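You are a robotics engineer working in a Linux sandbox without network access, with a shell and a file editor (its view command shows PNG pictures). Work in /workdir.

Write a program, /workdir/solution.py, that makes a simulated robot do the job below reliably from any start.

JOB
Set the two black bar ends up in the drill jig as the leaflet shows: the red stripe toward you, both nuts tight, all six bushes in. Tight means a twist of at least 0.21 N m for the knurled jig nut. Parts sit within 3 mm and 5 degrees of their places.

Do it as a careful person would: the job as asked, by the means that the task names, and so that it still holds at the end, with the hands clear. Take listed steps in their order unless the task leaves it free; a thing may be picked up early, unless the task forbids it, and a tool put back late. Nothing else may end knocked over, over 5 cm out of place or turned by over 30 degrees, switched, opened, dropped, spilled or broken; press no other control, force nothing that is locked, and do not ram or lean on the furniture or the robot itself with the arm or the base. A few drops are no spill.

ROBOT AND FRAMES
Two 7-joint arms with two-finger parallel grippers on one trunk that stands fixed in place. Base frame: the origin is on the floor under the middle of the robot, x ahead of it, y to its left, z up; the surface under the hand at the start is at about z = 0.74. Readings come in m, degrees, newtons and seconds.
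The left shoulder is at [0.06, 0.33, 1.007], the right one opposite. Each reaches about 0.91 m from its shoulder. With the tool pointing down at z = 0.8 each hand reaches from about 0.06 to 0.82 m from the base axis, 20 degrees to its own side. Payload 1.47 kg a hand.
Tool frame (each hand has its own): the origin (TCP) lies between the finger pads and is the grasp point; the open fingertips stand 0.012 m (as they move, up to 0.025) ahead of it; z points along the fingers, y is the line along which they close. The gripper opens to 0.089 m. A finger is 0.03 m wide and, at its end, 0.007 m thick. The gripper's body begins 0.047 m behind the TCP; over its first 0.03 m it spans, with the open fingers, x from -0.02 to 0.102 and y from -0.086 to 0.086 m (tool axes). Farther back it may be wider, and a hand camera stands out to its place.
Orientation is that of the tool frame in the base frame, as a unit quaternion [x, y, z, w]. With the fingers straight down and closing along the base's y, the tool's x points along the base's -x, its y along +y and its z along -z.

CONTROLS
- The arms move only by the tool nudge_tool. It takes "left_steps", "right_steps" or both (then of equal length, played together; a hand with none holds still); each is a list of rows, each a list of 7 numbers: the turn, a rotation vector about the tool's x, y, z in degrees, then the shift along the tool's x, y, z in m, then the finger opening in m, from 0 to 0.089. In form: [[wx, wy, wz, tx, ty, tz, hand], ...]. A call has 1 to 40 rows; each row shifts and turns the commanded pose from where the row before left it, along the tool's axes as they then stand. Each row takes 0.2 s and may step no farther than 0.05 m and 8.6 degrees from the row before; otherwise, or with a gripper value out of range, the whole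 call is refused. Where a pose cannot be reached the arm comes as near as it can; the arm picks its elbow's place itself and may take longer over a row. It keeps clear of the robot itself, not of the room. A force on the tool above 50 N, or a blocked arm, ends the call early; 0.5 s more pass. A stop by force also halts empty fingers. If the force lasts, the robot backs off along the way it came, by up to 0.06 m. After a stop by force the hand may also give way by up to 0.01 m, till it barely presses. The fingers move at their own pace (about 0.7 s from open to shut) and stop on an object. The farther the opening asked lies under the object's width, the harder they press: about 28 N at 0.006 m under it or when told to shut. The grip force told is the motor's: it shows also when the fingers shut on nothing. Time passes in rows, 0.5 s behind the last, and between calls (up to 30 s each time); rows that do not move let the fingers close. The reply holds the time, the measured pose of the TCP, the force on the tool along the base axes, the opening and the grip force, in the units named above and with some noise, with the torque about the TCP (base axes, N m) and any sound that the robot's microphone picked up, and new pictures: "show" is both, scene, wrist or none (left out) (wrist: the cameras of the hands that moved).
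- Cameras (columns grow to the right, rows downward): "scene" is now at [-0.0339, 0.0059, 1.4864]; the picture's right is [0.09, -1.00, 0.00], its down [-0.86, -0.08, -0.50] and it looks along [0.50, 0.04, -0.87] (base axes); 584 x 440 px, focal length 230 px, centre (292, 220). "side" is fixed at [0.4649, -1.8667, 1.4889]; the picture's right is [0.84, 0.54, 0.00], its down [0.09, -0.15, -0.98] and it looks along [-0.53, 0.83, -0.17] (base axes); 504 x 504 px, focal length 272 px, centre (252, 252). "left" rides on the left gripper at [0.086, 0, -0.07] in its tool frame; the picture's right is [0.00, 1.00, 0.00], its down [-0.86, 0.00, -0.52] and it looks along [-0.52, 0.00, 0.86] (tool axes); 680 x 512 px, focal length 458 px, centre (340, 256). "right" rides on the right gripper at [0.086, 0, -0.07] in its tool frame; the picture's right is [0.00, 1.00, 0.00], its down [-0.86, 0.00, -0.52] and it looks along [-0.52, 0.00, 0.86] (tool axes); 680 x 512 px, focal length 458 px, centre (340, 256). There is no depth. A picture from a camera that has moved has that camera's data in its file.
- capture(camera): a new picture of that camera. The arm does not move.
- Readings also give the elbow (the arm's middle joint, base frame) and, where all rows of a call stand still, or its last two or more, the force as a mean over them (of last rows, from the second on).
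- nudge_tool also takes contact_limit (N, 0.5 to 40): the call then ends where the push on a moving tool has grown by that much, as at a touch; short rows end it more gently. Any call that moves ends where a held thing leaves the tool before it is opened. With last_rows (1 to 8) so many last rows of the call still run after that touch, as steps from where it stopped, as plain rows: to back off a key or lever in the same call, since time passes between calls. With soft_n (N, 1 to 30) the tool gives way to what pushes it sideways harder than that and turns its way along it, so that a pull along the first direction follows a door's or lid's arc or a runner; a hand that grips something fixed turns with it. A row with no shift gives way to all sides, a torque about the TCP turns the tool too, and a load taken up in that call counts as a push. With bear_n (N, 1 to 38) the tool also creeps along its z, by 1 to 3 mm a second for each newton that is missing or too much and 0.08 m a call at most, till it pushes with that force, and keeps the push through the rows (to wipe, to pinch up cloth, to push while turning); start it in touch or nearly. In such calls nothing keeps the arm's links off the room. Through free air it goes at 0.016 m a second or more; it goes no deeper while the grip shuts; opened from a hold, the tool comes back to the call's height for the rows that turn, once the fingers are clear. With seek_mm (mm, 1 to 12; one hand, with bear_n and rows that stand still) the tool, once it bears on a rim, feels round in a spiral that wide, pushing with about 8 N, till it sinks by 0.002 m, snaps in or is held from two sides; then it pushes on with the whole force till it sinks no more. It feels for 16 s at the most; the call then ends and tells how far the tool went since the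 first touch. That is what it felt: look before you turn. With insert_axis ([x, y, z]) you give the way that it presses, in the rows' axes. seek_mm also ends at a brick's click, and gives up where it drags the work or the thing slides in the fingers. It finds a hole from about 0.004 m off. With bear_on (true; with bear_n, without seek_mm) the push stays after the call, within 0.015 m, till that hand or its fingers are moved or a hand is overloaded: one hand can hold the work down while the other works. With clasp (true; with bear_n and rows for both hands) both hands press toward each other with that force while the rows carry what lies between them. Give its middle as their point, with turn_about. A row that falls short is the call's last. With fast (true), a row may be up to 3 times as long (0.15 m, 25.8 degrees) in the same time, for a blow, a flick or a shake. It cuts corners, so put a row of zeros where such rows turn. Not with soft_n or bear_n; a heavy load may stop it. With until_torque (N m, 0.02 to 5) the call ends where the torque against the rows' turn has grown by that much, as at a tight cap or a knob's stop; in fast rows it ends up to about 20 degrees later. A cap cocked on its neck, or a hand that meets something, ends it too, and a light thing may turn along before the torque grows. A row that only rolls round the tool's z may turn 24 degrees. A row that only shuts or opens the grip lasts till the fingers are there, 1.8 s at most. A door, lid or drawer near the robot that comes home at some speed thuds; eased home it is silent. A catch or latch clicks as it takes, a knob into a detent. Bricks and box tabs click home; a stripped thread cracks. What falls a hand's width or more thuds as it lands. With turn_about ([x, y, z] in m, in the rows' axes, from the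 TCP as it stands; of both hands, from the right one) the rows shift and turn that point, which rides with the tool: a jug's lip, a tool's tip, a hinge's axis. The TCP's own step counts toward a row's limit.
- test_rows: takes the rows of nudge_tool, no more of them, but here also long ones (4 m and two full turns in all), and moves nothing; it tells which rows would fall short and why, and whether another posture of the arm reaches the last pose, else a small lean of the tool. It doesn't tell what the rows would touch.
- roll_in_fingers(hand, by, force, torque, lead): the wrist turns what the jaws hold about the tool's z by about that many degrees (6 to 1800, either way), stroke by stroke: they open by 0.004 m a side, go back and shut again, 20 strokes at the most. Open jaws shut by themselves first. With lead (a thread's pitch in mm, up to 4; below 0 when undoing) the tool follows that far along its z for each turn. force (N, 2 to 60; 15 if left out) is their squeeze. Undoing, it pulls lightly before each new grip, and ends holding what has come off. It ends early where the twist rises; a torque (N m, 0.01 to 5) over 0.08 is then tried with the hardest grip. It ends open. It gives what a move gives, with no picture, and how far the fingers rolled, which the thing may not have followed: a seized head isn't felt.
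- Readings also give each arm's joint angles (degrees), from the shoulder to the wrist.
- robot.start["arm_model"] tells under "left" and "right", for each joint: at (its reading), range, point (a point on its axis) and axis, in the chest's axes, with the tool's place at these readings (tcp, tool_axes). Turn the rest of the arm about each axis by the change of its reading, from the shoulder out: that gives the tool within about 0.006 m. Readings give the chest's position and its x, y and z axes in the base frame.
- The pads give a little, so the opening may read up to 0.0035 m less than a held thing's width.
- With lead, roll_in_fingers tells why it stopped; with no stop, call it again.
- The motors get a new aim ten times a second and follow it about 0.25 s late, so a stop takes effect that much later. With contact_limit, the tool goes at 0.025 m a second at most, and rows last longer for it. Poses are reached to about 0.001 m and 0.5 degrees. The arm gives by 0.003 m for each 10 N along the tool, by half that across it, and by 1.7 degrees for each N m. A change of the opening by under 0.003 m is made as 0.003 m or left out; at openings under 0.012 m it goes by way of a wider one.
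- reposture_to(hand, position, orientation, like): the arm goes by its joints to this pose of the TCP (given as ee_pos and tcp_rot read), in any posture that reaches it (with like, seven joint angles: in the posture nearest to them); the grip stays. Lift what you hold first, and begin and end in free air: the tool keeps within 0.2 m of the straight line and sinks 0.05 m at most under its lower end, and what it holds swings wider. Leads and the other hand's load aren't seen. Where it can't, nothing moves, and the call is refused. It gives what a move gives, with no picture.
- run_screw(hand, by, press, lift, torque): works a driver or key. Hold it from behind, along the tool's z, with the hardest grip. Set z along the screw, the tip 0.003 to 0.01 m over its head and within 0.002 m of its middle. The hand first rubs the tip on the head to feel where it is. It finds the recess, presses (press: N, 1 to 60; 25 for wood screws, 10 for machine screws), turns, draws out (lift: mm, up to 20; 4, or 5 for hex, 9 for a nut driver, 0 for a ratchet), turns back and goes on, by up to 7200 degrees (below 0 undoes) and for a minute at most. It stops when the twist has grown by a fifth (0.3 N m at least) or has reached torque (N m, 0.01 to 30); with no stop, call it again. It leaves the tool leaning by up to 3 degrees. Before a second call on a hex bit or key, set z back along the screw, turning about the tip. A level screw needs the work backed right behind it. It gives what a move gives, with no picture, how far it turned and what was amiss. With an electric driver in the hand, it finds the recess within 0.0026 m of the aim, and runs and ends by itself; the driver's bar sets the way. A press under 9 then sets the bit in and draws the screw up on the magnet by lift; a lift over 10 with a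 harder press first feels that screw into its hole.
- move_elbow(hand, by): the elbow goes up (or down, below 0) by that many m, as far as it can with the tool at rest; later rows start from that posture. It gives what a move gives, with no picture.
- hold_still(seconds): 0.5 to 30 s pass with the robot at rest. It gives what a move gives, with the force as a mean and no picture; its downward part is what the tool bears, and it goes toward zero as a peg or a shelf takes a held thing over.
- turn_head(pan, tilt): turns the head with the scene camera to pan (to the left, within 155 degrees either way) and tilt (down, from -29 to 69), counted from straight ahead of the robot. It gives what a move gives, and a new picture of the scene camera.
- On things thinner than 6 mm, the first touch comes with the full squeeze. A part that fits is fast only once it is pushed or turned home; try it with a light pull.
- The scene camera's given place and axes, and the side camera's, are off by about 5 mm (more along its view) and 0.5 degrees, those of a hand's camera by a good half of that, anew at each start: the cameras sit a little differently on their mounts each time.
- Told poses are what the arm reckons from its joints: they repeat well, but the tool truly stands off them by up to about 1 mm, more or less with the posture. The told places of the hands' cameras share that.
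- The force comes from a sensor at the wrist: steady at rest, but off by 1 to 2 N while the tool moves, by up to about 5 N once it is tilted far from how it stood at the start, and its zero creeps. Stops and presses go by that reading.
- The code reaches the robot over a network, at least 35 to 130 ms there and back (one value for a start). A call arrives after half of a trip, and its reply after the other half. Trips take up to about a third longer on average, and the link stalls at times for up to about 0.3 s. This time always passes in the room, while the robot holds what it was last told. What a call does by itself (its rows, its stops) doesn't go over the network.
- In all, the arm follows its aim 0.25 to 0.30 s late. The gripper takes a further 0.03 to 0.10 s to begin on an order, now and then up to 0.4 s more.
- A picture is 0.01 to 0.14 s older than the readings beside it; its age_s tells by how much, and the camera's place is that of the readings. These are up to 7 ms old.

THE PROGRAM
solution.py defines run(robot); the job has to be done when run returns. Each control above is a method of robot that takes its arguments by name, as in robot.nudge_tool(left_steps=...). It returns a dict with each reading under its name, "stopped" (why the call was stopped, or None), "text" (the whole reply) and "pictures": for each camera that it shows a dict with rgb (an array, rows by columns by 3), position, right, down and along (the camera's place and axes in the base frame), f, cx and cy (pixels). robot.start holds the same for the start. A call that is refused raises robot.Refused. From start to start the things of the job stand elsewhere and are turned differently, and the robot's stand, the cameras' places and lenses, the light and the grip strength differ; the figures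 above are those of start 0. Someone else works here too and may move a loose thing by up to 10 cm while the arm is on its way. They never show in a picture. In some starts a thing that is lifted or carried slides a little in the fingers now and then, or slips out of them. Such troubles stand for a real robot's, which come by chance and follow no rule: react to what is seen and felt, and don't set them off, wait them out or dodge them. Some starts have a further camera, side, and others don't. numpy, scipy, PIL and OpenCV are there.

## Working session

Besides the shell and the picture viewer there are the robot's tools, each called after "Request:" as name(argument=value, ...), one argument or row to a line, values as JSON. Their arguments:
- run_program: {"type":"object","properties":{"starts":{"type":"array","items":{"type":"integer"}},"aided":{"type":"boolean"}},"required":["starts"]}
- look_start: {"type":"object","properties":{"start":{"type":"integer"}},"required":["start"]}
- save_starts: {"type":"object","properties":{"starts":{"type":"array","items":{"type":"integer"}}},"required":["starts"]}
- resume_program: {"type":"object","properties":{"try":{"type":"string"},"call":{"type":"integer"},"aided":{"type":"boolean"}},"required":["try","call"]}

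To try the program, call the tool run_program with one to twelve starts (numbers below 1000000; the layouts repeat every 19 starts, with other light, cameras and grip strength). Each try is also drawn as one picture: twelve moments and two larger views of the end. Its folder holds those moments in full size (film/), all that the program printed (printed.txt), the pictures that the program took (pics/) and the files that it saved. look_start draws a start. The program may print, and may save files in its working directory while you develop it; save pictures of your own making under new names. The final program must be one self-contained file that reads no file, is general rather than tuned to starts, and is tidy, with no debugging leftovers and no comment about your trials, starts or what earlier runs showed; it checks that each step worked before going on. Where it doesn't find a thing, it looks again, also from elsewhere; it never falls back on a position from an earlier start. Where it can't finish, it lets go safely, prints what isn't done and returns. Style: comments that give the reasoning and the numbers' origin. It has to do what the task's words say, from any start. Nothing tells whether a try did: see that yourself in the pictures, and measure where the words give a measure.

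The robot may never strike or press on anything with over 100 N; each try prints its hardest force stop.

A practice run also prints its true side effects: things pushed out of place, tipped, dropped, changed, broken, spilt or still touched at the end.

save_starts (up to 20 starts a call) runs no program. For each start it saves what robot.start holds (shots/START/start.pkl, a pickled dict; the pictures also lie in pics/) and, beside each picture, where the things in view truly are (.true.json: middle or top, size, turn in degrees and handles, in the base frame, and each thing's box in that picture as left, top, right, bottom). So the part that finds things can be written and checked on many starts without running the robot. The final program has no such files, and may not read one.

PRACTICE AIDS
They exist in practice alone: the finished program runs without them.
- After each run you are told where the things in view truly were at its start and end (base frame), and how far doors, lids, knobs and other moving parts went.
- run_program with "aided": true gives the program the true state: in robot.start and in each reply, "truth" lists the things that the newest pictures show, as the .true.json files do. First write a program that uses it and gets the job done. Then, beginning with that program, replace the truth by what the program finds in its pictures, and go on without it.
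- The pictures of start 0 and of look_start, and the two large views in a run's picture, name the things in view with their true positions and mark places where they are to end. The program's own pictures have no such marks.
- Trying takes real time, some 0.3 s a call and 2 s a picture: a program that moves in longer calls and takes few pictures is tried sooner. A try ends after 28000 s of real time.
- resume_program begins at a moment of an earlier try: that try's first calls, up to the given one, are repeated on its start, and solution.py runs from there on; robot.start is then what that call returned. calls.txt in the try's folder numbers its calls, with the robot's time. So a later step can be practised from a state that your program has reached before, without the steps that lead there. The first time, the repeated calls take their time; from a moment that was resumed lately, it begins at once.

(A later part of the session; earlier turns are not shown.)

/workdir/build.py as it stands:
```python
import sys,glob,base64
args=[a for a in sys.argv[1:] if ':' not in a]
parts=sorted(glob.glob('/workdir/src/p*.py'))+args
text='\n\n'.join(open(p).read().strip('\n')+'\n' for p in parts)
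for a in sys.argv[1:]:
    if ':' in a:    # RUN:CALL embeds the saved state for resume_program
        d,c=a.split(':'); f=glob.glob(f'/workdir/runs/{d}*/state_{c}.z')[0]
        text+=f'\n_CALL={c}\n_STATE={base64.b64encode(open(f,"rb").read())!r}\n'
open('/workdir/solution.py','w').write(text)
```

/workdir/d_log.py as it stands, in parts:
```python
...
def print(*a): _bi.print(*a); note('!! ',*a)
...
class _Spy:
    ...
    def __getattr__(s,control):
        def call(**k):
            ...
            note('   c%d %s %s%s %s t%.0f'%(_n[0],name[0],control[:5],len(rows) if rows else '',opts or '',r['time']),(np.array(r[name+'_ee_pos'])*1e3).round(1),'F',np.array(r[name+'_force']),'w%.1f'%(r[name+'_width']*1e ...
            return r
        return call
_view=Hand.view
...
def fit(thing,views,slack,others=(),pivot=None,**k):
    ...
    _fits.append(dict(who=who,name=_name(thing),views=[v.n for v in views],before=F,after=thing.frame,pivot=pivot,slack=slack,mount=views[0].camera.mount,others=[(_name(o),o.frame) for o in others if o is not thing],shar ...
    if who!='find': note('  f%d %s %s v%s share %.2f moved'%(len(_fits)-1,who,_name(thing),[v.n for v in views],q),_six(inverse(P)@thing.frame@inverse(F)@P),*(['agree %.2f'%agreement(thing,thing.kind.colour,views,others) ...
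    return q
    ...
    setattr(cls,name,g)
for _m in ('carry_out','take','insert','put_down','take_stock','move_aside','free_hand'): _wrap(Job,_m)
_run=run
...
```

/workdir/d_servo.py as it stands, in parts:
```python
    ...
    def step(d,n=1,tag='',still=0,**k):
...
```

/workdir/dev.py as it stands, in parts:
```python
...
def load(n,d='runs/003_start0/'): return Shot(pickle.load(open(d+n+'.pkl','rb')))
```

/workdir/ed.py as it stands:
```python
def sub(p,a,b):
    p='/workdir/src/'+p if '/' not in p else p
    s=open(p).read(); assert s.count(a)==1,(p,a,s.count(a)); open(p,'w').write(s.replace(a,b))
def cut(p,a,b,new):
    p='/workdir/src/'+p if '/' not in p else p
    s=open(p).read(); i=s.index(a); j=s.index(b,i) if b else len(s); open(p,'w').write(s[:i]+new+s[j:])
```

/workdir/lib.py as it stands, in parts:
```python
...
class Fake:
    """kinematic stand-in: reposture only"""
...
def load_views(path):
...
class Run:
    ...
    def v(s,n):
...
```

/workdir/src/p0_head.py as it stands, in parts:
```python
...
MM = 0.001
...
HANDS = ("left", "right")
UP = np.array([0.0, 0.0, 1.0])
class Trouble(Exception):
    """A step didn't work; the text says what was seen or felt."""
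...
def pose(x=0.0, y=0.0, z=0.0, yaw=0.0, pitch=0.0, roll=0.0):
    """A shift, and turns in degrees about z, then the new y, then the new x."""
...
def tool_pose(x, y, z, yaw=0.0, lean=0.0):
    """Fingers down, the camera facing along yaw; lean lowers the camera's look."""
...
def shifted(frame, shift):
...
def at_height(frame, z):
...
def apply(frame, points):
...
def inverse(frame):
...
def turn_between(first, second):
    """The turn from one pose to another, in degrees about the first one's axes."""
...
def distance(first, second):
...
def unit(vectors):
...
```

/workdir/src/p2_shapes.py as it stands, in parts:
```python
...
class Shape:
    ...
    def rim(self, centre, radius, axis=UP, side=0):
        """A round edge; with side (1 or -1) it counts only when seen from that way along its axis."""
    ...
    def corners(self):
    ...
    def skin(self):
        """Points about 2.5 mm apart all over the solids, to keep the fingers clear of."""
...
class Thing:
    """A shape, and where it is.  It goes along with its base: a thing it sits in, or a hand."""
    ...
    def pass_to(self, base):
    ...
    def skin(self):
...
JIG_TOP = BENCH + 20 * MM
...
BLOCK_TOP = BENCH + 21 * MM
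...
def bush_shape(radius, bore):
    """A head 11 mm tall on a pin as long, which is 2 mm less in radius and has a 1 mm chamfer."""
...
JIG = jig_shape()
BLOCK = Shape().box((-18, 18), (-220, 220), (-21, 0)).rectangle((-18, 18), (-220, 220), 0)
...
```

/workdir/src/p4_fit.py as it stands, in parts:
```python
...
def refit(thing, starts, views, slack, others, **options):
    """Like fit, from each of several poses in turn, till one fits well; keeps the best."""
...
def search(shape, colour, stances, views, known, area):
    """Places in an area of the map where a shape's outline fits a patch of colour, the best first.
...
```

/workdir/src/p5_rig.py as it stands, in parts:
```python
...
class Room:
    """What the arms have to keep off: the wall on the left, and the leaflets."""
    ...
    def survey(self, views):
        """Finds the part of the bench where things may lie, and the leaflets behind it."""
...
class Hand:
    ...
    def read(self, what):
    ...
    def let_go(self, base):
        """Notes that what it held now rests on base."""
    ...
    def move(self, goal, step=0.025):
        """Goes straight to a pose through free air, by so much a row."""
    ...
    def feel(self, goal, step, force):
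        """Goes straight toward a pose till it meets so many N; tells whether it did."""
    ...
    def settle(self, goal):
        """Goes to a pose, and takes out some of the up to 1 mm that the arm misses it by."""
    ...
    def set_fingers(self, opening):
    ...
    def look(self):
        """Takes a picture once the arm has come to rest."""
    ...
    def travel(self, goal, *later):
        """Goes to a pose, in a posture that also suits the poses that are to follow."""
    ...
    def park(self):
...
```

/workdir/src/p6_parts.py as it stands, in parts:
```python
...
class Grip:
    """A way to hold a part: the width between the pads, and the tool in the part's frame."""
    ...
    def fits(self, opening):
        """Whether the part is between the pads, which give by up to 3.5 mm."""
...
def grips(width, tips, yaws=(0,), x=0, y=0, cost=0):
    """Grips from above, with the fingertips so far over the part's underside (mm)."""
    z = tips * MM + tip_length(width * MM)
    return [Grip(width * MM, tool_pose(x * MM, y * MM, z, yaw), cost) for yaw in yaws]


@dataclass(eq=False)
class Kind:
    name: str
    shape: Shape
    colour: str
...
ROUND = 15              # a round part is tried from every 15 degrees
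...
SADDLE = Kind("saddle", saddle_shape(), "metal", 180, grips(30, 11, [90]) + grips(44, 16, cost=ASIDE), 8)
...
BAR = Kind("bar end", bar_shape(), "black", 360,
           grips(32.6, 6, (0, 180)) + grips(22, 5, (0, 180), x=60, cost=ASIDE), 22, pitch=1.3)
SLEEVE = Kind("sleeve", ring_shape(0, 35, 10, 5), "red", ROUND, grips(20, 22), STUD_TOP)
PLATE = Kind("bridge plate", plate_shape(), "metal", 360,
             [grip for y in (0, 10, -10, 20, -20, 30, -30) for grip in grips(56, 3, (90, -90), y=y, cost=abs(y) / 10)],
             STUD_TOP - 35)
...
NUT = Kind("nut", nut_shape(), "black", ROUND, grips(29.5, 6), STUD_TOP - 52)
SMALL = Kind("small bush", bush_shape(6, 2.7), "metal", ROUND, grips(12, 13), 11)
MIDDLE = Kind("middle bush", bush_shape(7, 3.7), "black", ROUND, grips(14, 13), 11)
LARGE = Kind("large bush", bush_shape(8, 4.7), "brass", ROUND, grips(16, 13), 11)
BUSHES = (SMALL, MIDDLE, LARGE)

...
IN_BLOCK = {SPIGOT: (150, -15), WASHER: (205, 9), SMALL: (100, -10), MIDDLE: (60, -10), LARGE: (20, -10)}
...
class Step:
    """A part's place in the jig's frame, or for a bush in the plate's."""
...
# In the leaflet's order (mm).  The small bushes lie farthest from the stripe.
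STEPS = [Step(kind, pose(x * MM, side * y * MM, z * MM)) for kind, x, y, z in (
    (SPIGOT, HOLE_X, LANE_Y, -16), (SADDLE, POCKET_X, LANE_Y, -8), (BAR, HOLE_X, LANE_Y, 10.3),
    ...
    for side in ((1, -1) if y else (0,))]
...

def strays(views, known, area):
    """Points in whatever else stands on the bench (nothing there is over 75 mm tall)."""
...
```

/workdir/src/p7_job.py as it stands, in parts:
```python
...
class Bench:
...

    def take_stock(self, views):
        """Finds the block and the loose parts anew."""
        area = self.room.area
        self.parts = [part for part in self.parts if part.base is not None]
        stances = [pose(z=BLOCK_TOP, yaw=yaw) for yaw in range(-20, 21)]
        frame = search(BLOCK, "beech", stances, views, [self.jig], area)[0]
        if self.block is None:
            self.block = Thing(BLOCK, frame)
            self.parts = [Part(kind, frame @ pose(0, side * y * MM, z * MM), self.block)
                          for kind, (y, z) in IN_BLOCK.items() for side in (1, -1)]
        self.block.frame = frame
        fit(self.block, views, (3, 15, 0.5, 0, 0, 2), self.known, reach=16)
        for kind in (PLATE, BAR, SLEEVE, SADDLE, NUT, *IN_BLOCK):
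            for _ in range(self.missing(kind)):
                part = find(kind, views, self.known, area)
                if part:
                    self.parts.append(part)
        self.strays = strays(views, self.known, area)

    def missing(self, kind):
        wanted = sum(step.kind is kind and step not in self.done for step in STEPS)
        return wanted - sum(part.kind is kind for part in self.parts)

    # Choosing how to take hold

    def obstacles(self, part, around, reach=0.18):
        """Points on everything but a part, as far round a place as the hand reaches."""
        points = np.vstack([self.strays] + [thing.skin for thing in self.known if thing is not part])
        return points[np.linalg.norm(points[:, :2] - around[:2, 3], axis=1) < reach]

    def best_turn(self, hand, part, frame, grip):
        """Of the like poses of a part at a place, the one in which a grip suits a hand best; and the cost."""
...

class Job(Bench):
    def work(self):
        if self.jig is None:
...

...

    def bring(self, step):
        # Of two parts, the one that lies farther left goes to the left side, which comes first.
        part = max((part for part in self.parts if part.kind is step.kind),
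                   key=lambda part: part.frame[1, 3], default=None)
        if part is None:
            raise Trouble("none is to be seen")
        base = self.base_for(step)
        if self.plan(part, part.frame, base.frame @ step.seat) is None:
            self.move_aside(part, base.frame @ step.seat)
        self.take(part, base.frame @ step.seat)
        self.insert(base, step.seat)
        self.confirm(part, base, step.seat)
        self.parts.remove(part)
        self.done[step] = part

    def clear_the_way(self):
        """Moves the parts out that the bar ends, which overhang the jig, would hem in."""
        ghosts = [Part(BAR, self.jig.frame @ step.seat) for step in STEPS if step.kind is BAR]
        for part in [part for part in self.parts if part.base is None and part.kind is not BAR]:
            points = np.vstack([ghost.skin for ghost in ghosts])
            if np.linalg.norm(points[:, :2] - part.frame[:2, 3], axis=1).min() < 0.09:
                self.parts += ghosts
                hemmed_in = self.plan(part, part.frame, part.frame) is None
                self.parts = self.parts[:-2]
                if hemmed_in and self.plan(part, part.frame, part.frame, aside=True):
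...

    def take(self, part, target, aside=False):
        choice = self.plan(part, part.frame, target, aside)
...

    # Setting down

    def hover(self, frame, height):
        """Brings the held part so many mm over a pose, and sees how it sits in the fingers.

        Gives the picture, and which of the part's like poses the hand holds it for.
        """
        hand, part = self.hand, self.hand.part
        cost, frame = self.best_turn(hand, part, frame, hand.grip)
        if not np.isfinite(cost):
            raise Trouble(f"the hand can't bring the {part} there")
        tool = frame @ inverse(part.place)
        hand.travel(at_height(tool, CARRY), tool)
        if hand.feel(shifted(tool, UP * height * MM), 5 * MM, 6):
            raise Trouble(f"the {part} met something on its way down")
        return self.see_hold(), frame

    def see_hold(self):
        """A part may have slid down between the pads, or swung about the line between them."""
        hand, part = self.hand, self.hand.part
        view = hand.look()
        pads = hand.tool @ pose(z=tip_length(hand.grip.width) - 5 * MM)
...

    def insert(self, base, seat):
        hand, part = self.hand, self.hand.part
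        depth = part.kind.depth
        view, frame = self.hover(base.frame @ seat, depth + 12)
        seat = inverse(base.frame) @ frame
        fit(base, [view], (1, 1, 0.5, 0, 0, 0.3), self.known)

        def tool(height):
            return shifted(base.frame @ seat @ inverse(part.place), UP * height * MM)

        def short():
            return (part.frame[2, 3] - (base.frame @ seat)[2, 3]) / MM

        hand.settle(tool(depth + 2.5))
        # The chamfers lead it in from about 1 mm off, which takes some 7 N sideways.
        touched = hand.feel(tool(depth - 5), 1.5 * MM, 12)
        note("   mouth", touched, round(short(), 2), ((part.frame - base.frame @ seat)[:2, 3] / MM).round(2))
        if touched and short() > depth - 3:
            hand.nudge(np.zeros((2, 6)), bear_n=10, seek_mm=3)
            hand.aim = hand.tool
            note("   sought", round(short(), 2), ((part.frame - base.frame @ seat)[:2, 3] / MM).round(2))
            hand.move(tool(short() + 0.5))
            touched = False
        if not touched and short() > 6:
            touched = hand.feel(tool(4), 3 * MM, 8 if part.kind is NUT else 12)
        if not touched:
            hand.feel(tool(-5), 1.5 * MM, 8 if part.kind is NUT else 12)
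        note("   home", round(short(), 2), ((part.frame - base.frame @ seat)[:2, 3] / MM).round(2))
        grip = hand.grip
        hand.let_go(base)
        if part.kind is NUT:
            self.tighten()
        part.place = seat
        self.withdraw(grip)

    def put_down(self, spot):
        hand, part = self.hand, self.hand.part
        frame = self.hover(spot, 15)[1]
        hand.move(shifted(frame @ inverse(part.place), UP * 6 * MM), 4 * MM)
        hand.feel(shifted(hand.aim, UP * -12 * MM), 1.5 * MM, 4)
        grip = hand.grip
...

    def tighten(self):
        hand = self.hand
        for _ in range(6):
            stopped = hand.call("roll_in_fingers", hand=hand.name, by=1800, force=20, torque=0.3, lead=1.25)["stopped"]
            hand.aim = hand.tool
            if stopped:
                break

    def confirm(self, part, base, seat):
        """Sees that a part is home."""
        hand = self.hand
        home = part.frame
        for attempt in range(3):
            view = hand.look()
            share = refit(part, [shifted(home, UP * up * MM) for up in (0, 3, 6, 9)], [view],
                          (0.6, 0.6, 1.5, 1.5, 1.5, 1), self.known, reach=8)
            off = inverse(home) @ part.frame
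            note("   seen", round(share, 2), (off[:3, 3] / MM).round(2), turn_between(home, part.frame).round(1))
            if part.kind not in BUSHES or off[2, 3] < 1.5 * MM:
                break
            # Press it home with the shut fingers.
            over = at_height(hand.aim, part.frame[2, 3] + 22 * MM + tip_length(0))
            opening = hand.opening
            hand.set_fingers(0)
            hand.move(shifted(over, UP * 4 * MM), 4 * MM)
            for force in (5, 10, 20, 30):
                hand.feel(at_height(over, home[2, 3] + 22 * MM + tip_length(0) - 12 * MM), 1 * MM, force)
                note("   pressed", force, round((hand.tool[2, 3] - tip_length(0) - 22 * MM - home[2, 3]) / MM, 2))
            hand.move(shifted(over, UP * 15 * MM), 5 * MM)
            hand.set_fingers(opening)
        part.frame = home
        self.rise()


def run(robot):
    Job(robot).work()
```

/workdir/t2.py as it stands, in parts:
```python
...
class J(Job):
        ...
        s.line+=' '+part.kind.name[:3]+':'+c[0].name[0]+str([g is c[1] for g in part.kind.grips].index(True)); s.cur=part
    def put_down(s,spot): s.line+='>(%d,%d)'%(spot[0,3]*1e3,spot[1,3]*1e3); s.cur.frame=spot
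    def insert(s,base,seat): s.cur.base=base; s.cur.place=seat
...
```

```bash
cd /workdir && cat > /tmp/e.py <<'EOF'
import sys; sys.path.insert(0,'/workdir')
from ed import *
sub('p6_parts.py','''    """Grips from above, with the fingertips so far over the part's underside (mm)."""
    z = tips * MM + tip_length(width * MM)
    return [Grip(width * MM, tool_pose(x * MM, y * MM, z, yaw), cost) for yaw in yaws]''',
'''    """Grips from above, with the fingertips so far over the part's underside (mm)."""
    z = tips * MM + tip_length(width * MM)
    return [Grip(width * MM, tool_pose(x * MM, y * MM, z, yaw), cost) for yaw in yaws]


def bush_grips(width):
    """The pads hold a bush 8 mm off their middle, so that they keep clear of its neighbour."""
    grip = grips(width, 13, x=-8)[0]
    return [Grip(grip.width, pose(yaw=yaw) @ grip.tool, 0) for yaw in range(0, 90, 15)]''')
sub('p6_parts.py','''SMALL = Kind("small bush", bush_shape(6, 2.7), "metal", ROUND, grips(12, 13), 11)
MIDDLE = Kind("middle bush", bush_shape(7, 3.7), "black", ROUND, grips(14, 13), 11)
LARGE = Kind("large bush", bush_shape(8, 4.7), "brass", ROUND, grips(16, 13), 11)
''','''# A bush looks round, but its pin enters the plate only within 15 degrees of every
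# quarter turn, counted from 45 degrees off the way it stands in the parts block.
SMALL = Kind("small bush", bush_shape(6, 2.7), "metal", 90, bush_grips(12), 11)
MIDDLE = Kind("middle bush", bush_shape(7, 3.7), "black", 90, bush_grips(14), 11)
LARGE = Kind("large bush", bush_shape(8, 4.7), "brass", 90, bush_grips(16), 11)
''')
sub('p6_parts.py','STEPS = [Step(kind, pose(x * MM, side * y * MM, z * MM)) for kind, x, y, z in (','STEPS = [Step(kind, pose(x * MM, side * y * MM, z * MM, 45 * (kind in BUSHES))) for kind, x, y, z in (')

sub('p7_job.py','''        self.block.frame = frame
        fit(self.block, views, (3, 15, 0.5, 0, 0, 2), self.known, reach=16)
''','''        self.block.frame = frame
        fit(self.block, views, (3, 0, 0.5, 0, 0, 2), self.known, reach=10)
        # The washers hide its ends, so the colours of what stands in it tell its place lengthwise.
        places = [self.block.frame @ pose(y=y * MM) for y in range(-40, 41)]
        scores = sum(colour_met(part, [place @ part.place for place in places], views)
                     for part in self.parts if part.base is self.block)
        self.block.frame = places[np.argmax(scores)]
''')
sub('p6_parts.py','''def strays(''','''def colour_met(part, frames, views):
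    """For each of some poses of a part, how much of its colour the pictures show there."""
    core = part.shape.skin[part.shape.skin[:, 2] > part.shape.corners[:, 2].max() - 8 * MM] * (0.8, 0.8, 1)
    scores = np.zeros(len(frames))
    for view in views:
        pixels = view.project(np.array([apply(frame, core) for frame in frames]))[0].astype(np.float32)
        mask = view.mask(part.kind.colour).astype(np.float32)
        scores += cv2.remap(mask, pixels[..., 0], pixels[..., 1], cv2.INTER_LINEAR).mean(1)
    return scores


def strays(''')

cut('p7_job.py','    def bring(self, step):','    def clear_the_way','''    def bring(self, step):
        # One that is in the jig already comes first.  Of two loose ones, the one
        # that lies farther left goes to the left side, which is done first.
        base = self.base_for(step)
        part = max((part for part in self.parts if part.kind is step.kind),
                   key=lambda part: (part.base is base, part.frame[1, 3]), default=None)
        if part is None:
            raise Trouble("none is to be seen")
        if part.kind is NUT and part.base is base:
            grip = self.reach_for(part, part.frame)
        else:
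            if self.plan(part, part.frame, base.frame @ step.seat) is None:
                self.move_aside(part, base.frame @ step.seat)
            grip = self.take(part, base.frame @ step.seat)
            self.insert(base, step.seat)
        if part.kind is NUT:
            self.tighten()
            part.place[2, 3] = step.seat[2, 3]
        self.withdraw(grip)
        self.confirm(part)
        self.parts.remove(part)
        self.done[step] = part

''')
cut('p7_job.py','    def take(self, part','    # Setting down','''    def reach_for(self, part, target, aside=False):
        """Brings a hand's open fingers round a part; gives the grip."""
        choice = self.plan(part, part.frame, target, aside)
        if choice is None:
            raise Trouble(f"no hand can take the {part}")
        hand, grip, part.frame = choice
        self.change_to(hand)
        tool = part.frame @ grip.tool
        hand.set_fingers(grip.wide)
        hand.travel(at_height(tool, CARRY), tool)
        views = [hand.look()]
        self.expect(part, views, (4, 4, 0.5, 0, 0, 4), reach=12)
        # Stop with the fingertips 8 mm over it, and look again.
        over = part.shape.corners[:, 2].max() + 8 * MM + tip_length(grip.wide) - grip.tool[2, 3]
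        if hand.feel(shifted(part.frame @ grip.tool, UP * over), 5 * MM, 6):
            raise Trouble(f"the fingers met something over the {part}")
        views.append(hand.look())
        self.expect(part, views, (1, 1, 0.4, 0, 0, 1))
        tool = part.frame @ grip.tool
        hand.move(shifted(tool, UP * over))
        if hand.feel(tool, 3 * MM, 6) or hand.tool[2, 3] > tool[2, 3] + 2 * MM:
            raise Trouble(f"the fingers met something beside the {part}")
        return grip

    def expect(self, part, views, slack, **options):
        """Finds a part exactly, near where it is thought to be.  It must show in the newest picture."""
        fit(part, views, (*slack[:5], slack[5] * (part.kind.repeats > 90)), self.known, **options)
        if fit(part, views[-1:], (0.3, 0.3, 0.3, 0, 0, 0), self.known, reach=2) < 0.45:
            raise Trouble(f"the {part} isn't where it was")

    def take(self, part, target, aside=False):
        """Lifts a part; gives the grip."""
        grip = self.reach_for(part, target, aside)
        hand = self.hand
        width = hand.set_fingers(grip.shut)
        if not grip.fits(width):
            raise Trouble(f"the fingers shut to {width / MM:.1f} mm on the {part}")
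        hand.part, hand.grip = part, grip
        part.pass_to(hand)
        part.place = shifted(part.place, (0, -(part.place @ grip.tool)[1, 3], 0))    # the pads have centred it
        hand.move(shifted(hand.aim, UP * 18 * MM), 4 * MM)
        self.rise()
        return grip

''')
cut('p7_job.py','    def hover(self','    def see_hold','''    def hover(self, frame, height):
        """Brings the held part so many mm over a pose, and sees how it sits in the fingers.

        Gives the picture, and which of the part's like poses the hand holds it for.
        """
        hand, part = self.hand, self.hand.part
        cost, frame = self.best_turn(hand, part, frame, hand.grip)
        if not np.isfinite(cost):
            raise Trouble(f"the hand can't bring the {part} there")
        tool = frame @ inverse(part.place)
        above = shifted(tool, UP * height * MM)
        if distance(hand.aim, above) > 5 * MM or np.linalg.norm(turn_between(hand.aim, above)) > 5:
            self.rise()
            hand.travel(at_height(tool, CARRY), tool)
        if hand.feel(above, 5 * MM, 6):
            raise Trouble(f"the {part} met something on its way down")
        return self.see_hold(), frame

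''')
cut('p7_job.py','    def insert(self','    def put_down','''    def insert(self, base, seat):
        """Puts the held part into its seat and lets it go; if it sticks, draws it out and tries anew."""
        hand, part = self.hand, self.hand.part
        height = part.kind.depth + 10
        for change in BUSH_TRIES if part.kind in BUSHES else TRIES:
            view, frame = self.hover(base.frame @ seat @ pose(yaw=change[2]), height)
            place = inverse(base.frame) @ frame
            if part.kind is PLATE:      # it hides the jig, which has to be seen from beside it
                above = hand.aim
                hand.move(shifted(above, self.jig.frame[:3, :3] @ (-0.08, 0, 0.02)))
                view = hand.look()
                hand.move(above)
            if fit(base, [view], (1, 1, 0.5, 0, 0, 0.3), self.known) < 0.5:
                raise Trouble(f"the place for the {part} doesn't look as it should")
            # A push makes the arm give way outward, so it starts a little inward.
            inward = unit((hand.arm.shoulder - frame[:3, 3]) * (1, 1, 0))
            shift = (0.3 + change[0]) * inward + change[1] * np.cross(UP, inward)
            tool = shifted(base.frame @ place @ inverse(part.place), shift * MM)
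            if self.push_home(tool):
                hand.let_go(base)
                part.place = place
                return
            hand.move(shifted(hand.aim, UP * 8 * MM), 2 * MM)
            hand.move(shifted(tool, UP * height * MM), 4 * MM)
        raise Trouble(f"the {part} sticks on its way in")

    def push_home(self, tool):
        """Lowers the held part from just over its seat; tells whether the tool got down to its pose."""
        hand, kind = self.hand, self.hand.part.kind
        force = 8 if kind is NUT else 12

        def short():
            return (hand.tool[2, 3] - tool[2, 3]) / MM

        hand.settle(shifted(tool, UP * (kind.depth + 2.5) * MM))
        # Aimed 5 mm into the seat, the arm pushes with about 8 N if the part stays on the rim.
        hand.feel(shifted(tool, UP * (kind.depth - 5) * MM), 1.5 * MM, force)
        note("   mouth", round(short() - kind.depth, 2), hand.read("force"))
        if short() > kind.depth - 3 and kind not in BUSHES:
            # On a chamfer, giving way to the side (0.2 mm for each N) lets it slide in.
            give = np.clip(0.2 * hand.read("force") * (1, 1, 0), -1, 1) * MM
            tool = shifted(tool, give)
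            hand.feel(shifted(tool, UP * (kind.depth - 6) * MM), 1 * MM, force)
            note("   gave", round(short() - kind.depth, 2), hand.read("force"))
        if short() > kind.depth - 3:
            return False
        if short() < 7 or not hand.feel(shifted(tool, UP * 4 * MM), 3 * MM, force):
            hand.feel(shifted(tool, UP * -4 * MM), 1.5 * MM, force)
        note("   home", round(short(), 2), hand.read("force"))
        return short() < (11 if kind is NUT else 2.5)     # a nut's thread begins 8 mm over the washer

''')
cut('p7_job.py','    def tighten(self','def run(robot)','''    def tighten(self):
        """Runs the nut that is between the fingers down its thread (M8), to well over 0.21 N m."""
        hand = self.hand
        for _ in range(6):              # a call lasts a minute, or about three turns; it takes six
            stopped = hand.call("roll_in_fingers", hand=hand.name, by=1800, force=20, torque=0.3, lead=1.25)["stopped"]
            hand.aim = hand.tool
            if stopped and "rose to the torque" in stopped:
                return
            if stopped:
                break
        raise Trouble(f"the nut isn't tight: {stopped}")

    def confirm(self, part):
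        """Sees that a part is home.  If it isn't, it is left noted where it is seen, or as lost."""
        home = part.frame
        starts = [shifted(home, UP * up * MM) for up in range(0, 13, 3)]
        slack = (0.6, 0.6, 1.5, 1.5, 1.5, part.kind.repeats > 90)
        share = refit(part, starts, [self.hand.look()], slack, self.known, reach=8)
        self.rise()
        if share < 0.5:
            share = refit(part, starts, [self.hand.look()], slack, self.known, reach=8)
        note("   seen", round(share, 2), ((inverse(home) @ part.frame)[:3, 3] / MM).round(2), turn_between(home, part.frame).round(1))
        if share < 0.5:
            part.pass_to(None)
            raise Trouble(f"the {part} isn't to be seen in its place")
        proud = part.frame[2, 3] - home[2, 3]
        if proud > 2.2 * MM:
            raise Trouble(f"the {part} stands {proud / MM:.0f} mm too high")
        part.frame = home


''')
sub('p7_job.py','''class Job(Bench):
''','''# Where a part is tried in turn: mm toward the shoulder, mm to the side, and degrees about its axis.
TRIES = [(0, 0, 0), (0, 0, 0), (0.7, 0, 0), (0, 0.7, 0), (0, -0.7, 0), (-0.8, 0, 0), (1.2, 1, 0), (1.2, -1, 0)]
BUSH_TRIES = [(0, 0, turn) for turn in (0, 0, 30, -30, 15, -15)]


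class Job(Bench):
''')
EOF
python3 /tmp/e.py
python3 - <<'EOF'
import sys; sys.path.insert(0,'/workdir')
from ed import *
sub('/workdir/d_log.py',"""            return r
        return call""","""            if control=='roll_in_fingers' and r['stopped'] and 'rose to' not in r['stopped']: note('   TEXT',r['text'][:600])
            return r
        return call""")
sub('/workdir/d_log.py',"""'carry_out','take',""","""'carry_out','reach_for',""")
sub('/workdir/d_log.py',"""who in('take','confirm')""","""who in()""")
EOF
cat t2.py; cat t_stats.py | head -30
```

```text
from t_stats import *
def note(*a): pass
class J(Job):
    line=''
    def take(s,part,target,aside=False):
        c=s.plan(part,part.frame,target,aside)
        if c is None: raise Trouble('no plan')
        s.line+=' '+part.kind.name[:3]+':'+c[0].name[0]+str([g is c[1] for g in part.kind.grips].index(True)); s.cur=part
    def put_down(s,spot): s.line+='>(%d,%d)'%(spot[0,3]*1e3,spot[1,3]*1e3); s.cur.frame=spot
    def insert(s,base,seat): s.cur.base=base; s.cur.place=seat
    def confirm(s,*a): pass
for d in RUNS:
    i=int(d.split('start')[1]); V,T,H=load_views(d+'/views.pkl'); t0=time.time()
    if len(sys.argv)>1 and str(i) not in sys.argv[1:]: continue
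    robot=Fake(i); job=J(robot); job.right.park(); job.room.survey(V[:6])
    job.jig=Thing(JIG,search(JIG,'green',[pose(z=JIG_TOP,yaw=a) for a in range(-20,21,2)],V[2:6],[],job.room.area)[0])
    fit(job.jig,V[6:10],(10,10,0,0,0,2),reach=14,calibrate=True); job.take_stock(V[2:6]); job.left.travel(tool_pose(.45,.1,.94,180))
    err=[min(np.linalg.norm((true_frame(t)-p.frame)[:2,3]) for t in T if t['name'] in SH)*1e3 for p in job.parts]
    job.line='%d n%d maxerr %.1f strays %d: '%(i,len(job.parts),max(err),len(job.strays))
    for step in STEPS:
        try:
            if step.kind is BAR: job.clear_the_way()
            job.bring(step)
        except Trouble as e: job.line+=' [%s]'%e
    print(job.line.replace(':l0','').replace(':l1',''),'%.0fs'%(time.time()-t0),flush=True)
from lib import *
SH={'jig saddle':(saddle_shape(),0,90),'black bar end':(bar_shape(),-.056,0),'knurled jig nut':(nut_shape(),0,0),'jig sleeve':(ring_shape(0,34.5,10,9.8,4.3),0,0),'jig bridge plate':(plate_shape(),0,90),
 'jig spigot':(spigot_shape(),0,0),'thick washer':(ring_shape(0,5,11.5,11.3,5),0,0),'large drill bush':(bush_shape(8,4.2),0,0),'middle drill bush':(bush_shape(7,3.1),0,0),'small drill bush':(bush_shape(6,2.6),0,0)}
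def true_frame(t):
    sh,dx,dyaw=SH[t['name']]
    z=t['foot_top_z'][0] if t['name']!='black bar end' else BENCH
    return pose(t['centre'][0],t['centre'][1],z,t['yaw']+dyaw)@pose(dx)
RUNS=sorted(glob.glob('runs/00[67]_start*'))
if __name__=='__main__':
  S={}
  for d in RUNS:
    V,T,H=load_views(d+'/views.pkl')
    for t in T:
        if t['name']=='stripped bar end': sh=Shape().rod((0,0,12),(-50,0,12),9); F=pose(t['centre'][0]+.03,t['centre'][1],BENCH)
        elif t['name']=='jig parts block': sh=BLOCK; F=pose(t['centre'][0],t['centre'][1],BLOCK_TOP,t['yaw']+90)
        elif t['name'] in SH: sh=SH[t['name']][0]; F=true_frame(t)
        else: continue
        if 'bush' in t['name']: sh=Shape().post(11,22,5.5)
        for v in V[2:10]:
            m=v.silhouette(sh,F,-3)&v.clear
            if m.sum()>30: S.setdefault(t['name'],[]).append(np.percentile(v.colour[m],[15,50,85],axis=0))
  for k,s in S.items():
    s=np.array(s); print(k,len(s))
    for c,n in enumerate(['red','yel','bri']): print('   ',n,'median 2/50/98',np.percentile(s[:,1,c],[2,50,98]).round(2),' p15 low',np.percentile(s[:,0,c],5).round(2),' p85 high',np.percentile(s[:,2,c],95).round(2))
```

```bash
cd /workdir && export OPENBLAS_NUM_THREADS=1 && cat > /tmp/e.py <<'EOF'
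import sys; sys.path.insert(0,'/workdir')
from ed import *
sub('p7_job.py','''        if part.kind is NUT:
            self.tighten()
            part.place[2, 3] = step.seat[2, 3]
        self.withdraw(grip)
        self.confirm(part)
''','''        tight = part.kind is not NUT or self.tighten()
        self.withdraw(grip)
        self.confirm(part, at_height(part.frame, (base.frame @ step.seat)[2, 3]))
        if not tight:
            raise Trouble("it doesn't take the torque")
''')
sub('p7_job.py','''            if stopped and "rose to the torque" in stopped:
                return
            if stopped:
                break
        raise Trouble(f"the nut isn't tight: {stopped}")

    def confirm(self, part):
        """Sees that a part is home.  If it isn't, it is left noted where it is seen, or as lost."""
        home = part.frame
''','''            if stopped:
                return "rose to the torque" in stopped
        return False

    def confirm(self, part, home):
        """Sees that a part is home.  If it isn't, it is left noted where it is seen, or as lost."""
''')
sub('p7_job.py','to well over 0.21 N m."""','to 0.3 N m; tells whether it got there."""')
EOF
python3 /tmp/e.py; cat > t3.py <<'EOF'
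from lib import *
for d in sorted(glob.glob('runs/00[678]_start*')+glob.glob('runs/010_start*')):
    raw=pickle.load(open(d+'/views.pkl','rb')); cams={h:Camera() for h in HANDS}; V=[View(p,cams[h],T,w) for h,p,T,w,_ in raw]
    V[0].colour; room=Room(V[:2]); room.survey(V[:6])
    jig=Thing(JIG,search(JIG,'green',[pose(z=JIG_TOP,yaw=a) for a in range(-20,21,2)],V[2:6],[],room.area)[0]); fit(jig,V[6:10],(10,10,0,0,0,2),reach=14,calibrate=True)
    for i in [i for i in range(2,len(V)-3) if all(abs(v.tool[2,3]-1.08)<.005 for v in V[i:i+4])][:2]:
        W=V[i:i+4]
        b=Thing(BLOCK,search(BLOCK,'beech',[pose(z=BLOCK_TOP,yaw=y) for y in range(-20,21)],W,[jig],room.area)[0])
        parts=[Part(k,b.frame@pose(0,s*y*MM,z*MM),b) for k,(y,z) in IN_BLOCK.items() for s in (1,-1)]
        fit(b,W,(3,0,.5,0,0,2),[jig]+parts,reach=10)
        ys=np.arange(-40,41); places=[b.frame@pose(y=y*MM) for y in ys]
        S=np.array([colour_met(p,[pl@p.place for pl in places],W) for p in parts]); k=S.sum(0).argmax(); b.frame=places[k]
        sh=[fit(p,W,(1.5,1.5,.3,0,0,0),[jig,b]+parts,reach=4) for p in parts]
        print(d[5:],i,'off',ys[k],'2nd %.1f/%.1f'%(S.sum(0)[abs(ys-ys[k])>12].max(),S.sum(0)[k]),' '.join('%.1f'%s for s in S[:,k]),'|',' '.join('%.1f'%s for s in sh),(b.frame[:2,3]*1e3).round())
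EOF
python3 t3.py
```

```text
006_start0 2 off -5 2nd 5.5/14.0 2.0 1.0 1.8 0.9 1.4 0.7 0.8 1.0 2.3 2.0 | 0.7 0.9 0.7 0.8 0.6 0.8 0.6 0.8 0.8 0.8 [253.  25.]
006_start7 2 off -4 2nd 6.1/16.1 3.0 1.0 1.7 0.8 1.5 1.1 0.9 1.1 2.9 2.1 | 0.8 0.9 0.8 0.8 0.7 0.8 0.6 0.8 0.8 0.8 [244.  50.]
007_start10 2 off -7 2nd 7.5/20.0 3.0 1.9 2.4 1.5 1.6 2.3 0.8 1.4 1.9 2.9 | 0.8 0.9 0.8 0.8 0.8 0.7 0.6 0.7 0.7 0.7 [339.  83.]
007_start11 2 off -3 2nd 7.6/20.3 3.0 2.1 2.4 1.4 2.5 2.4 0.9 1.4 2.0 2.2 | 0.8 0.9 0.8 0.9 0.7 0.6 0.8 0.7 0.8 0.8 [335. 101.]
007_start13 2 off -3 2nd 6.6/17.0 2.8 1.0 2.4 1.1 1.3 1.6 1.0 1.2 1.9 2.6 | 0.7 0.9 0.7 0.9 0.8 0.8 0.7 0.8 0.7 0.8 [297.  71.]
007_start15 2 off -8 2nd 7.8/20.8 3.0 1.9 2.5 1.6 2.6 2.6 0.7 1.2 2.0 2.7 | 0.8 0.8 0.8 0.9 0.7 0.6 0.7 0.6 0.7 0.7 [344.  94.]
007_start17 2 off -3 2nd 5.5/16.2 1.8 1.0 2.0 1.0 1.6 1.6 1.3 1.4 1.9 2.6 | 0.9 0.9 0.8 0.8 0.8 0.7 0.9 0.9 0.8 0.8 [292.  81.]
007_start2 2 off 1 2nd 7.1/18.9 2.0 3.0 1.6 2.5 2.5 1.7 1.2 0.7 1.9 1.9 | 0.6 0.7 0.5 0.8 0.5 0.7 0.5 0.4 0.6 0.6 [337. 213.]
007_start4 2 off -2 2nd 4.7/14.8 1.5 1.0 1.7 0.8 1.4 1.6 1.1 1.3 1.9 2.6 | 0.8 1.0 0.8 0.9 0.8 0.7 0.8 0.8 0.8 0.8 [264.  78.]
007_start6 2 off -12 2nd 8.1/21.0 2.9 1.9 2.5 1.6 1.7 1.6 1.1 1.8 2.9 2.9 | 0.9 0.9 0.9 0.9 0.8 0.8 0.8 0.9 0.8 0.8 [357.  30.]
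007_start8 2 off -3 2nd 8.2/19.8 3.0 3.0 1.6 1.7 1.7 2.6 1.1 1.2 2.0 2.0 | 0.9 0.9 0.8 0.9 0.7 0.8 0.8 0.9 0.8 0.8 [352. 143.]
007_start9 2 off -4 2nd 5.3/15.8 1.2 1.0 1.7 1.5 1.6 1.7 1.0 1.4 1.9 2.9 | 0.9 0.9 0.9 0.9 0.8 0.8 0.8 0.8 0.9 0.9 [297.  80.]
008_start4 2 off -2 2nd 4.8/14.8 1.5 1.0 1.7 0.8 1.4 1.5 1.1 1.3 1.9 2.5 | 0.8 0.9 0.8 0.9 0.8 0.8 0.9 0.8 0.8 0.8 [264.  78.]
010_start1 2 off -18 2nd 5.3/14.8 2.0 2.0 1.1 0.8 1.1 1.6 0.9 1.4 2.0 2.0 | 0.7 0.7 0.7 0.8 0.7 0.6 0.6 0.6 0.8 0.8 [251. 126.]
010_start1 11 off -2 2nd 5.1/15.1 2.0 2.0 1.1 0.8 1.2 1.6 1.0 1.5 2.0 2.0 | 0.8 0.8 0.9 0.8 0.7 0.6 0.6 0.7 0.8 0.7 [250. 126.]
010_start3 2 off -2 2nd 6.8/18.9 3.0 1.5 2.3 1.4 1.4 2.2 1.1 1.7 1.8 2.4 | 0.7 0.6 0.7 0.7 0.6 0.6 0.7 0.6 0.7 0.7 [316.  98.]
010_start3 60 off -1 2nd 2.9/10.5 0.0 0.0 0.0 0.0 1.4 2.1 1.1 1.7 1.9 2.3 | 0.2 0.3 0.5 0.5 0.7 0.7 0.7 0.7 0.7 0.7 [316.  99.]
010_start5 2 off -3 2nd 6.6/15.8 3.0 1.0 1.7 0.8 1.5 0.8 1.0 1.2 3.0 2.0 | 0.9 0.9 0.8 0.9 0.8 0.8 0.8 0.9 0.8 0.8 [254.  39.]
```

```bash
cd /workdir && export OPENBLAS_NUM_THREADS=1 && cat > /tmp/e.py <<'EOF'
import sys; sys.path.insert(0,'/workdir')
from ed import *
cut('p7_job.py','    def take_stock(self','    def missing(self','''    def take_stock(self, views):
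        """Finds the block and the loose parts anew."""
        area = self.room.area
        self.parts = [part for part in self.parts if part.base not in (None, self.block)]
        self.find_block(views)
        for kind in (PLATE, BAR, SLEEVE, SADDLE, NUT, *IN_BLOCK):
            for _ in range(self.missing(kind)):
                part = find(kind, views, self.known, area)
                if part:
                    self.parts.append(part)
        self.strays = strays(views, self.known, area)

    def find_block(self, views):
        """Finds the block, and what stands in it."""
        stances = [pose(z=BLOCK_TOP, yaw=yaw) for yaw in range(-20, 21)]
        frame = search(BLOCK, "beech", stances, views, [self.jig], self.room.area)[0]
        block = self.block = Thing(BLOCK, frame)
        parts = [Part(kind, frame @ pose(0, side * y * MM, z * MM), block)
                 for kind, (y, z) in IN_BLOCK.items() for side in (1, -1)]
        fit(block, views, (3, 0, 0.5, 0, 0, 2), self.known + parts, reach=10)
        # The washers hide its ends, so the colours of what stands in it tell its place lengthwise.
        shifts = np.arange(-40, 41)
        frames = [block.frame @ pose(y=y * MM) for y in shifts]
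        scores = np.array([colour_met(part, [frame @ part.place for frame in frames], views) for part in parts])
        best = np.argmax(scores.sum(0) - 0.01 * np.abs(shifts))
        block.frame = frames[best]
        for part, score in zip(parts, scores[:, best]):
            if score > 0.35 and self.missing(part.kind):    # a full place scores 0.7 or more, an empty one 0
                self.parts.append(part)

''')
EOF
python3 /tmp/e.py; cat > t2.py <<'EOF'
from t_stats import *
def note(*a): pass
class J(Job):
    line=''
    def take(s,part,target,aside=False):
        c=s.plan(part,part.frame,target,aside)
        if c is None: raise Trouble('no plan')
        s.line+=' '+part.kind.name[:3]+':'+c[0].name[0]+str([g is c[1] for g in part.kind.grips].index(True)); s.cur=part
        if part.kind in BUSHES:
            s.line+='('+''.join('+' if np.isfinite(s.best_turn(c[0],part,target@pose(yaw=t),c[1])[0]) else '-' for t in (30,-30))+')'
    def put_down(s,spot): s.line+='>(%d,%d)'%(spot[0,3]*1e3,spot[1,3]*1e3); s.cur.frame=spot
    def insert(s,base,seat): s.cur.base=base; s.cur.place=seat.copy()
    def confirm(s,*a): pass
    def withdraw(s,*a): pass
    def tighten(s): return True
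for d in RUNS:
    i=int(d.split('start')[1]); V,T,H=load_views(d+'/views.pkl'); t0=time.time()
    if len(sys.argv)>1 and str(i) not in sys.argv[1:]: continue
    robot=Fake(i); job=J(robot); job.right.park(); job.room.survey(V[:6])
    job.jig=Thing(JIG,search(JIG,'green',[pose(z=JIG_TOP,yaw=a) for a in range(-20,21,2)],V[2:6],[],job.room.area)[0])
    fit(job.jig,V[6:10],(10,10,0,0,0,2),reach=14,calibrate=True); job.take_stock(V[2:6]); job.left.travel(tool_pose(.45,.1,.94,180))
    err=[min(np.linalg.norm((true_frame(t)-p.frame)[:2,3]) for t in T if t['name'] in SH)*1e3 for p in job.parts]
    job.line='%d n%d maxerr %.1f strays %d: '%(i,len(job.parts),max(err),len(job.strays))
    for step in STEPS:
        try:
            if step.kind is BAR: job.clear_the_way()
            job.bring(step)
        except Trouble as e: job.line+=' [%s]'%e
    print(job.line.replace(':l0','').replace(':l1',''),'%.0fs'%(time.time()-t0),flush=True)
EOF
sed -i 's/^SH={.*/SH={"jig saddle":(saddle_shape(),0,90),"black bar end":(bar_shape(),-.056,0),"knurled jig nut":(nut_shape(),0,0),"jig sleeve":(SLEEVE.shape,0,0),"jig bridge plate":(plate_shape(),0,90),/; s/ring_shape(0,5,11.5,11.3,5)/WASHER.shape/' t_stats.py; python3 t2.py 2>&1 | cut -c1-230
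```

```text
0 n19 maxerr 1.9 strays 40161:  spi spi sad sad bar bar sle sle bri:l9 was:r0 was nut nut sma:l4(++) sma:l3(++) mid:l3(++) mid:l3(++) lar:l3(++) lar:l3(++) 18s
7 n19 maxerr 1.1 strays 36630:  spi:r0 spi sad sad bar bar sle sle bri2 was:r0 was nut nut sma:r5(++) sma:l3(++) mid:l3(++) mid:l3(++) lar:l3(+-) lar:l3(++) 22s
10 n19 maxerr 2.2 strays 50101:  spi spi sad sad bar bar sle sle bri was was nut nut sma:l5(++) sma:l4(++) mid:l3(++) mid:l3(++) lar:l3(++) lar:l3(++) 19s
11 n19 maxerr 2.2 strays 33018:  spi spi sad sad bar bar:r0 sle sle bri was was nut nut sma:l2(++) sma:l4(++) mid:l3(++) mid:l3(++) lar:l3(++) lar:l3(++) 21s
13 n19 maxerr 2.1 strays 35853:  spi spi sad sad nut>(660,60) bar bar sle sle:r0 bri:l4 was was nut nut sma:l2(++) sma:l4(++) mid:l3(++) mid:l3(++) lar:l3(++) lar:l3(++) 21s
15 n19 maxerr 1.5 strays 35259:  spi spi sad sad nut:r0>(680,-39) bar bar sle sle bri:l5 was was nut:r0 nut:r0 sma(++) sma:l4(++) mid:l3(++) mid:l3(++) lar:l3(++) lar:l3(++) 22s
17 n19 maxerr 0.8 strays 47038:  spi spi sad sad>(620,240) sad bar bar sle sle bri was was nut nut sma:l4(++) sma:l4(++) mid:l3(++) mid:l3(++) lar:l3(++) lar:l3(++) 20s
2 n19 maxerr 2.5 strays 52718:  spi spi sad sad bar bar sle sle bri was was nut nut sma:l2(++) sma:l4(++) mid:l3(++) mid:l3(++) lar:l3(++) lar:l3(++) 18s
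4 n19 maxerr 1.7 strays 56207:  spi spi sad sad bar bar sle sle bri:l3 was:r0 was nut nut sma:l4(++) sma:l3(++) mid:l3(++) mid:l3(++) lar:l3(++) lar:l3(++) 20s
6 n19 maxerr 1.3 strays 39699:  spi spi sad sad nut>(680,160) bar bar sle sle bri:l7 was was nut nut:r0 sma:l5(++) sma:l4(++) mid:l3(++) mid:l3(++) lar:l3(++) lar:l3(++) 22s
8 n19 maxerr 1.8 strays 43227:  spi spi sad sad bar bar sle sle bri3 was was nut nut sma(++) sma:l5(++) mid:l3(++) mid:l3(++) lar:l3(++) lar:l3(++) 18s
9 n19 maxerr 1.1 strays 55303:  spi spi sad sad bar bar sle sle bri:l3 was was nut nut sma:l4(++) sma:l4(++) mid:l3(++) mid:l3(++) lar:l3(++) lar:l3(++) 19s
```

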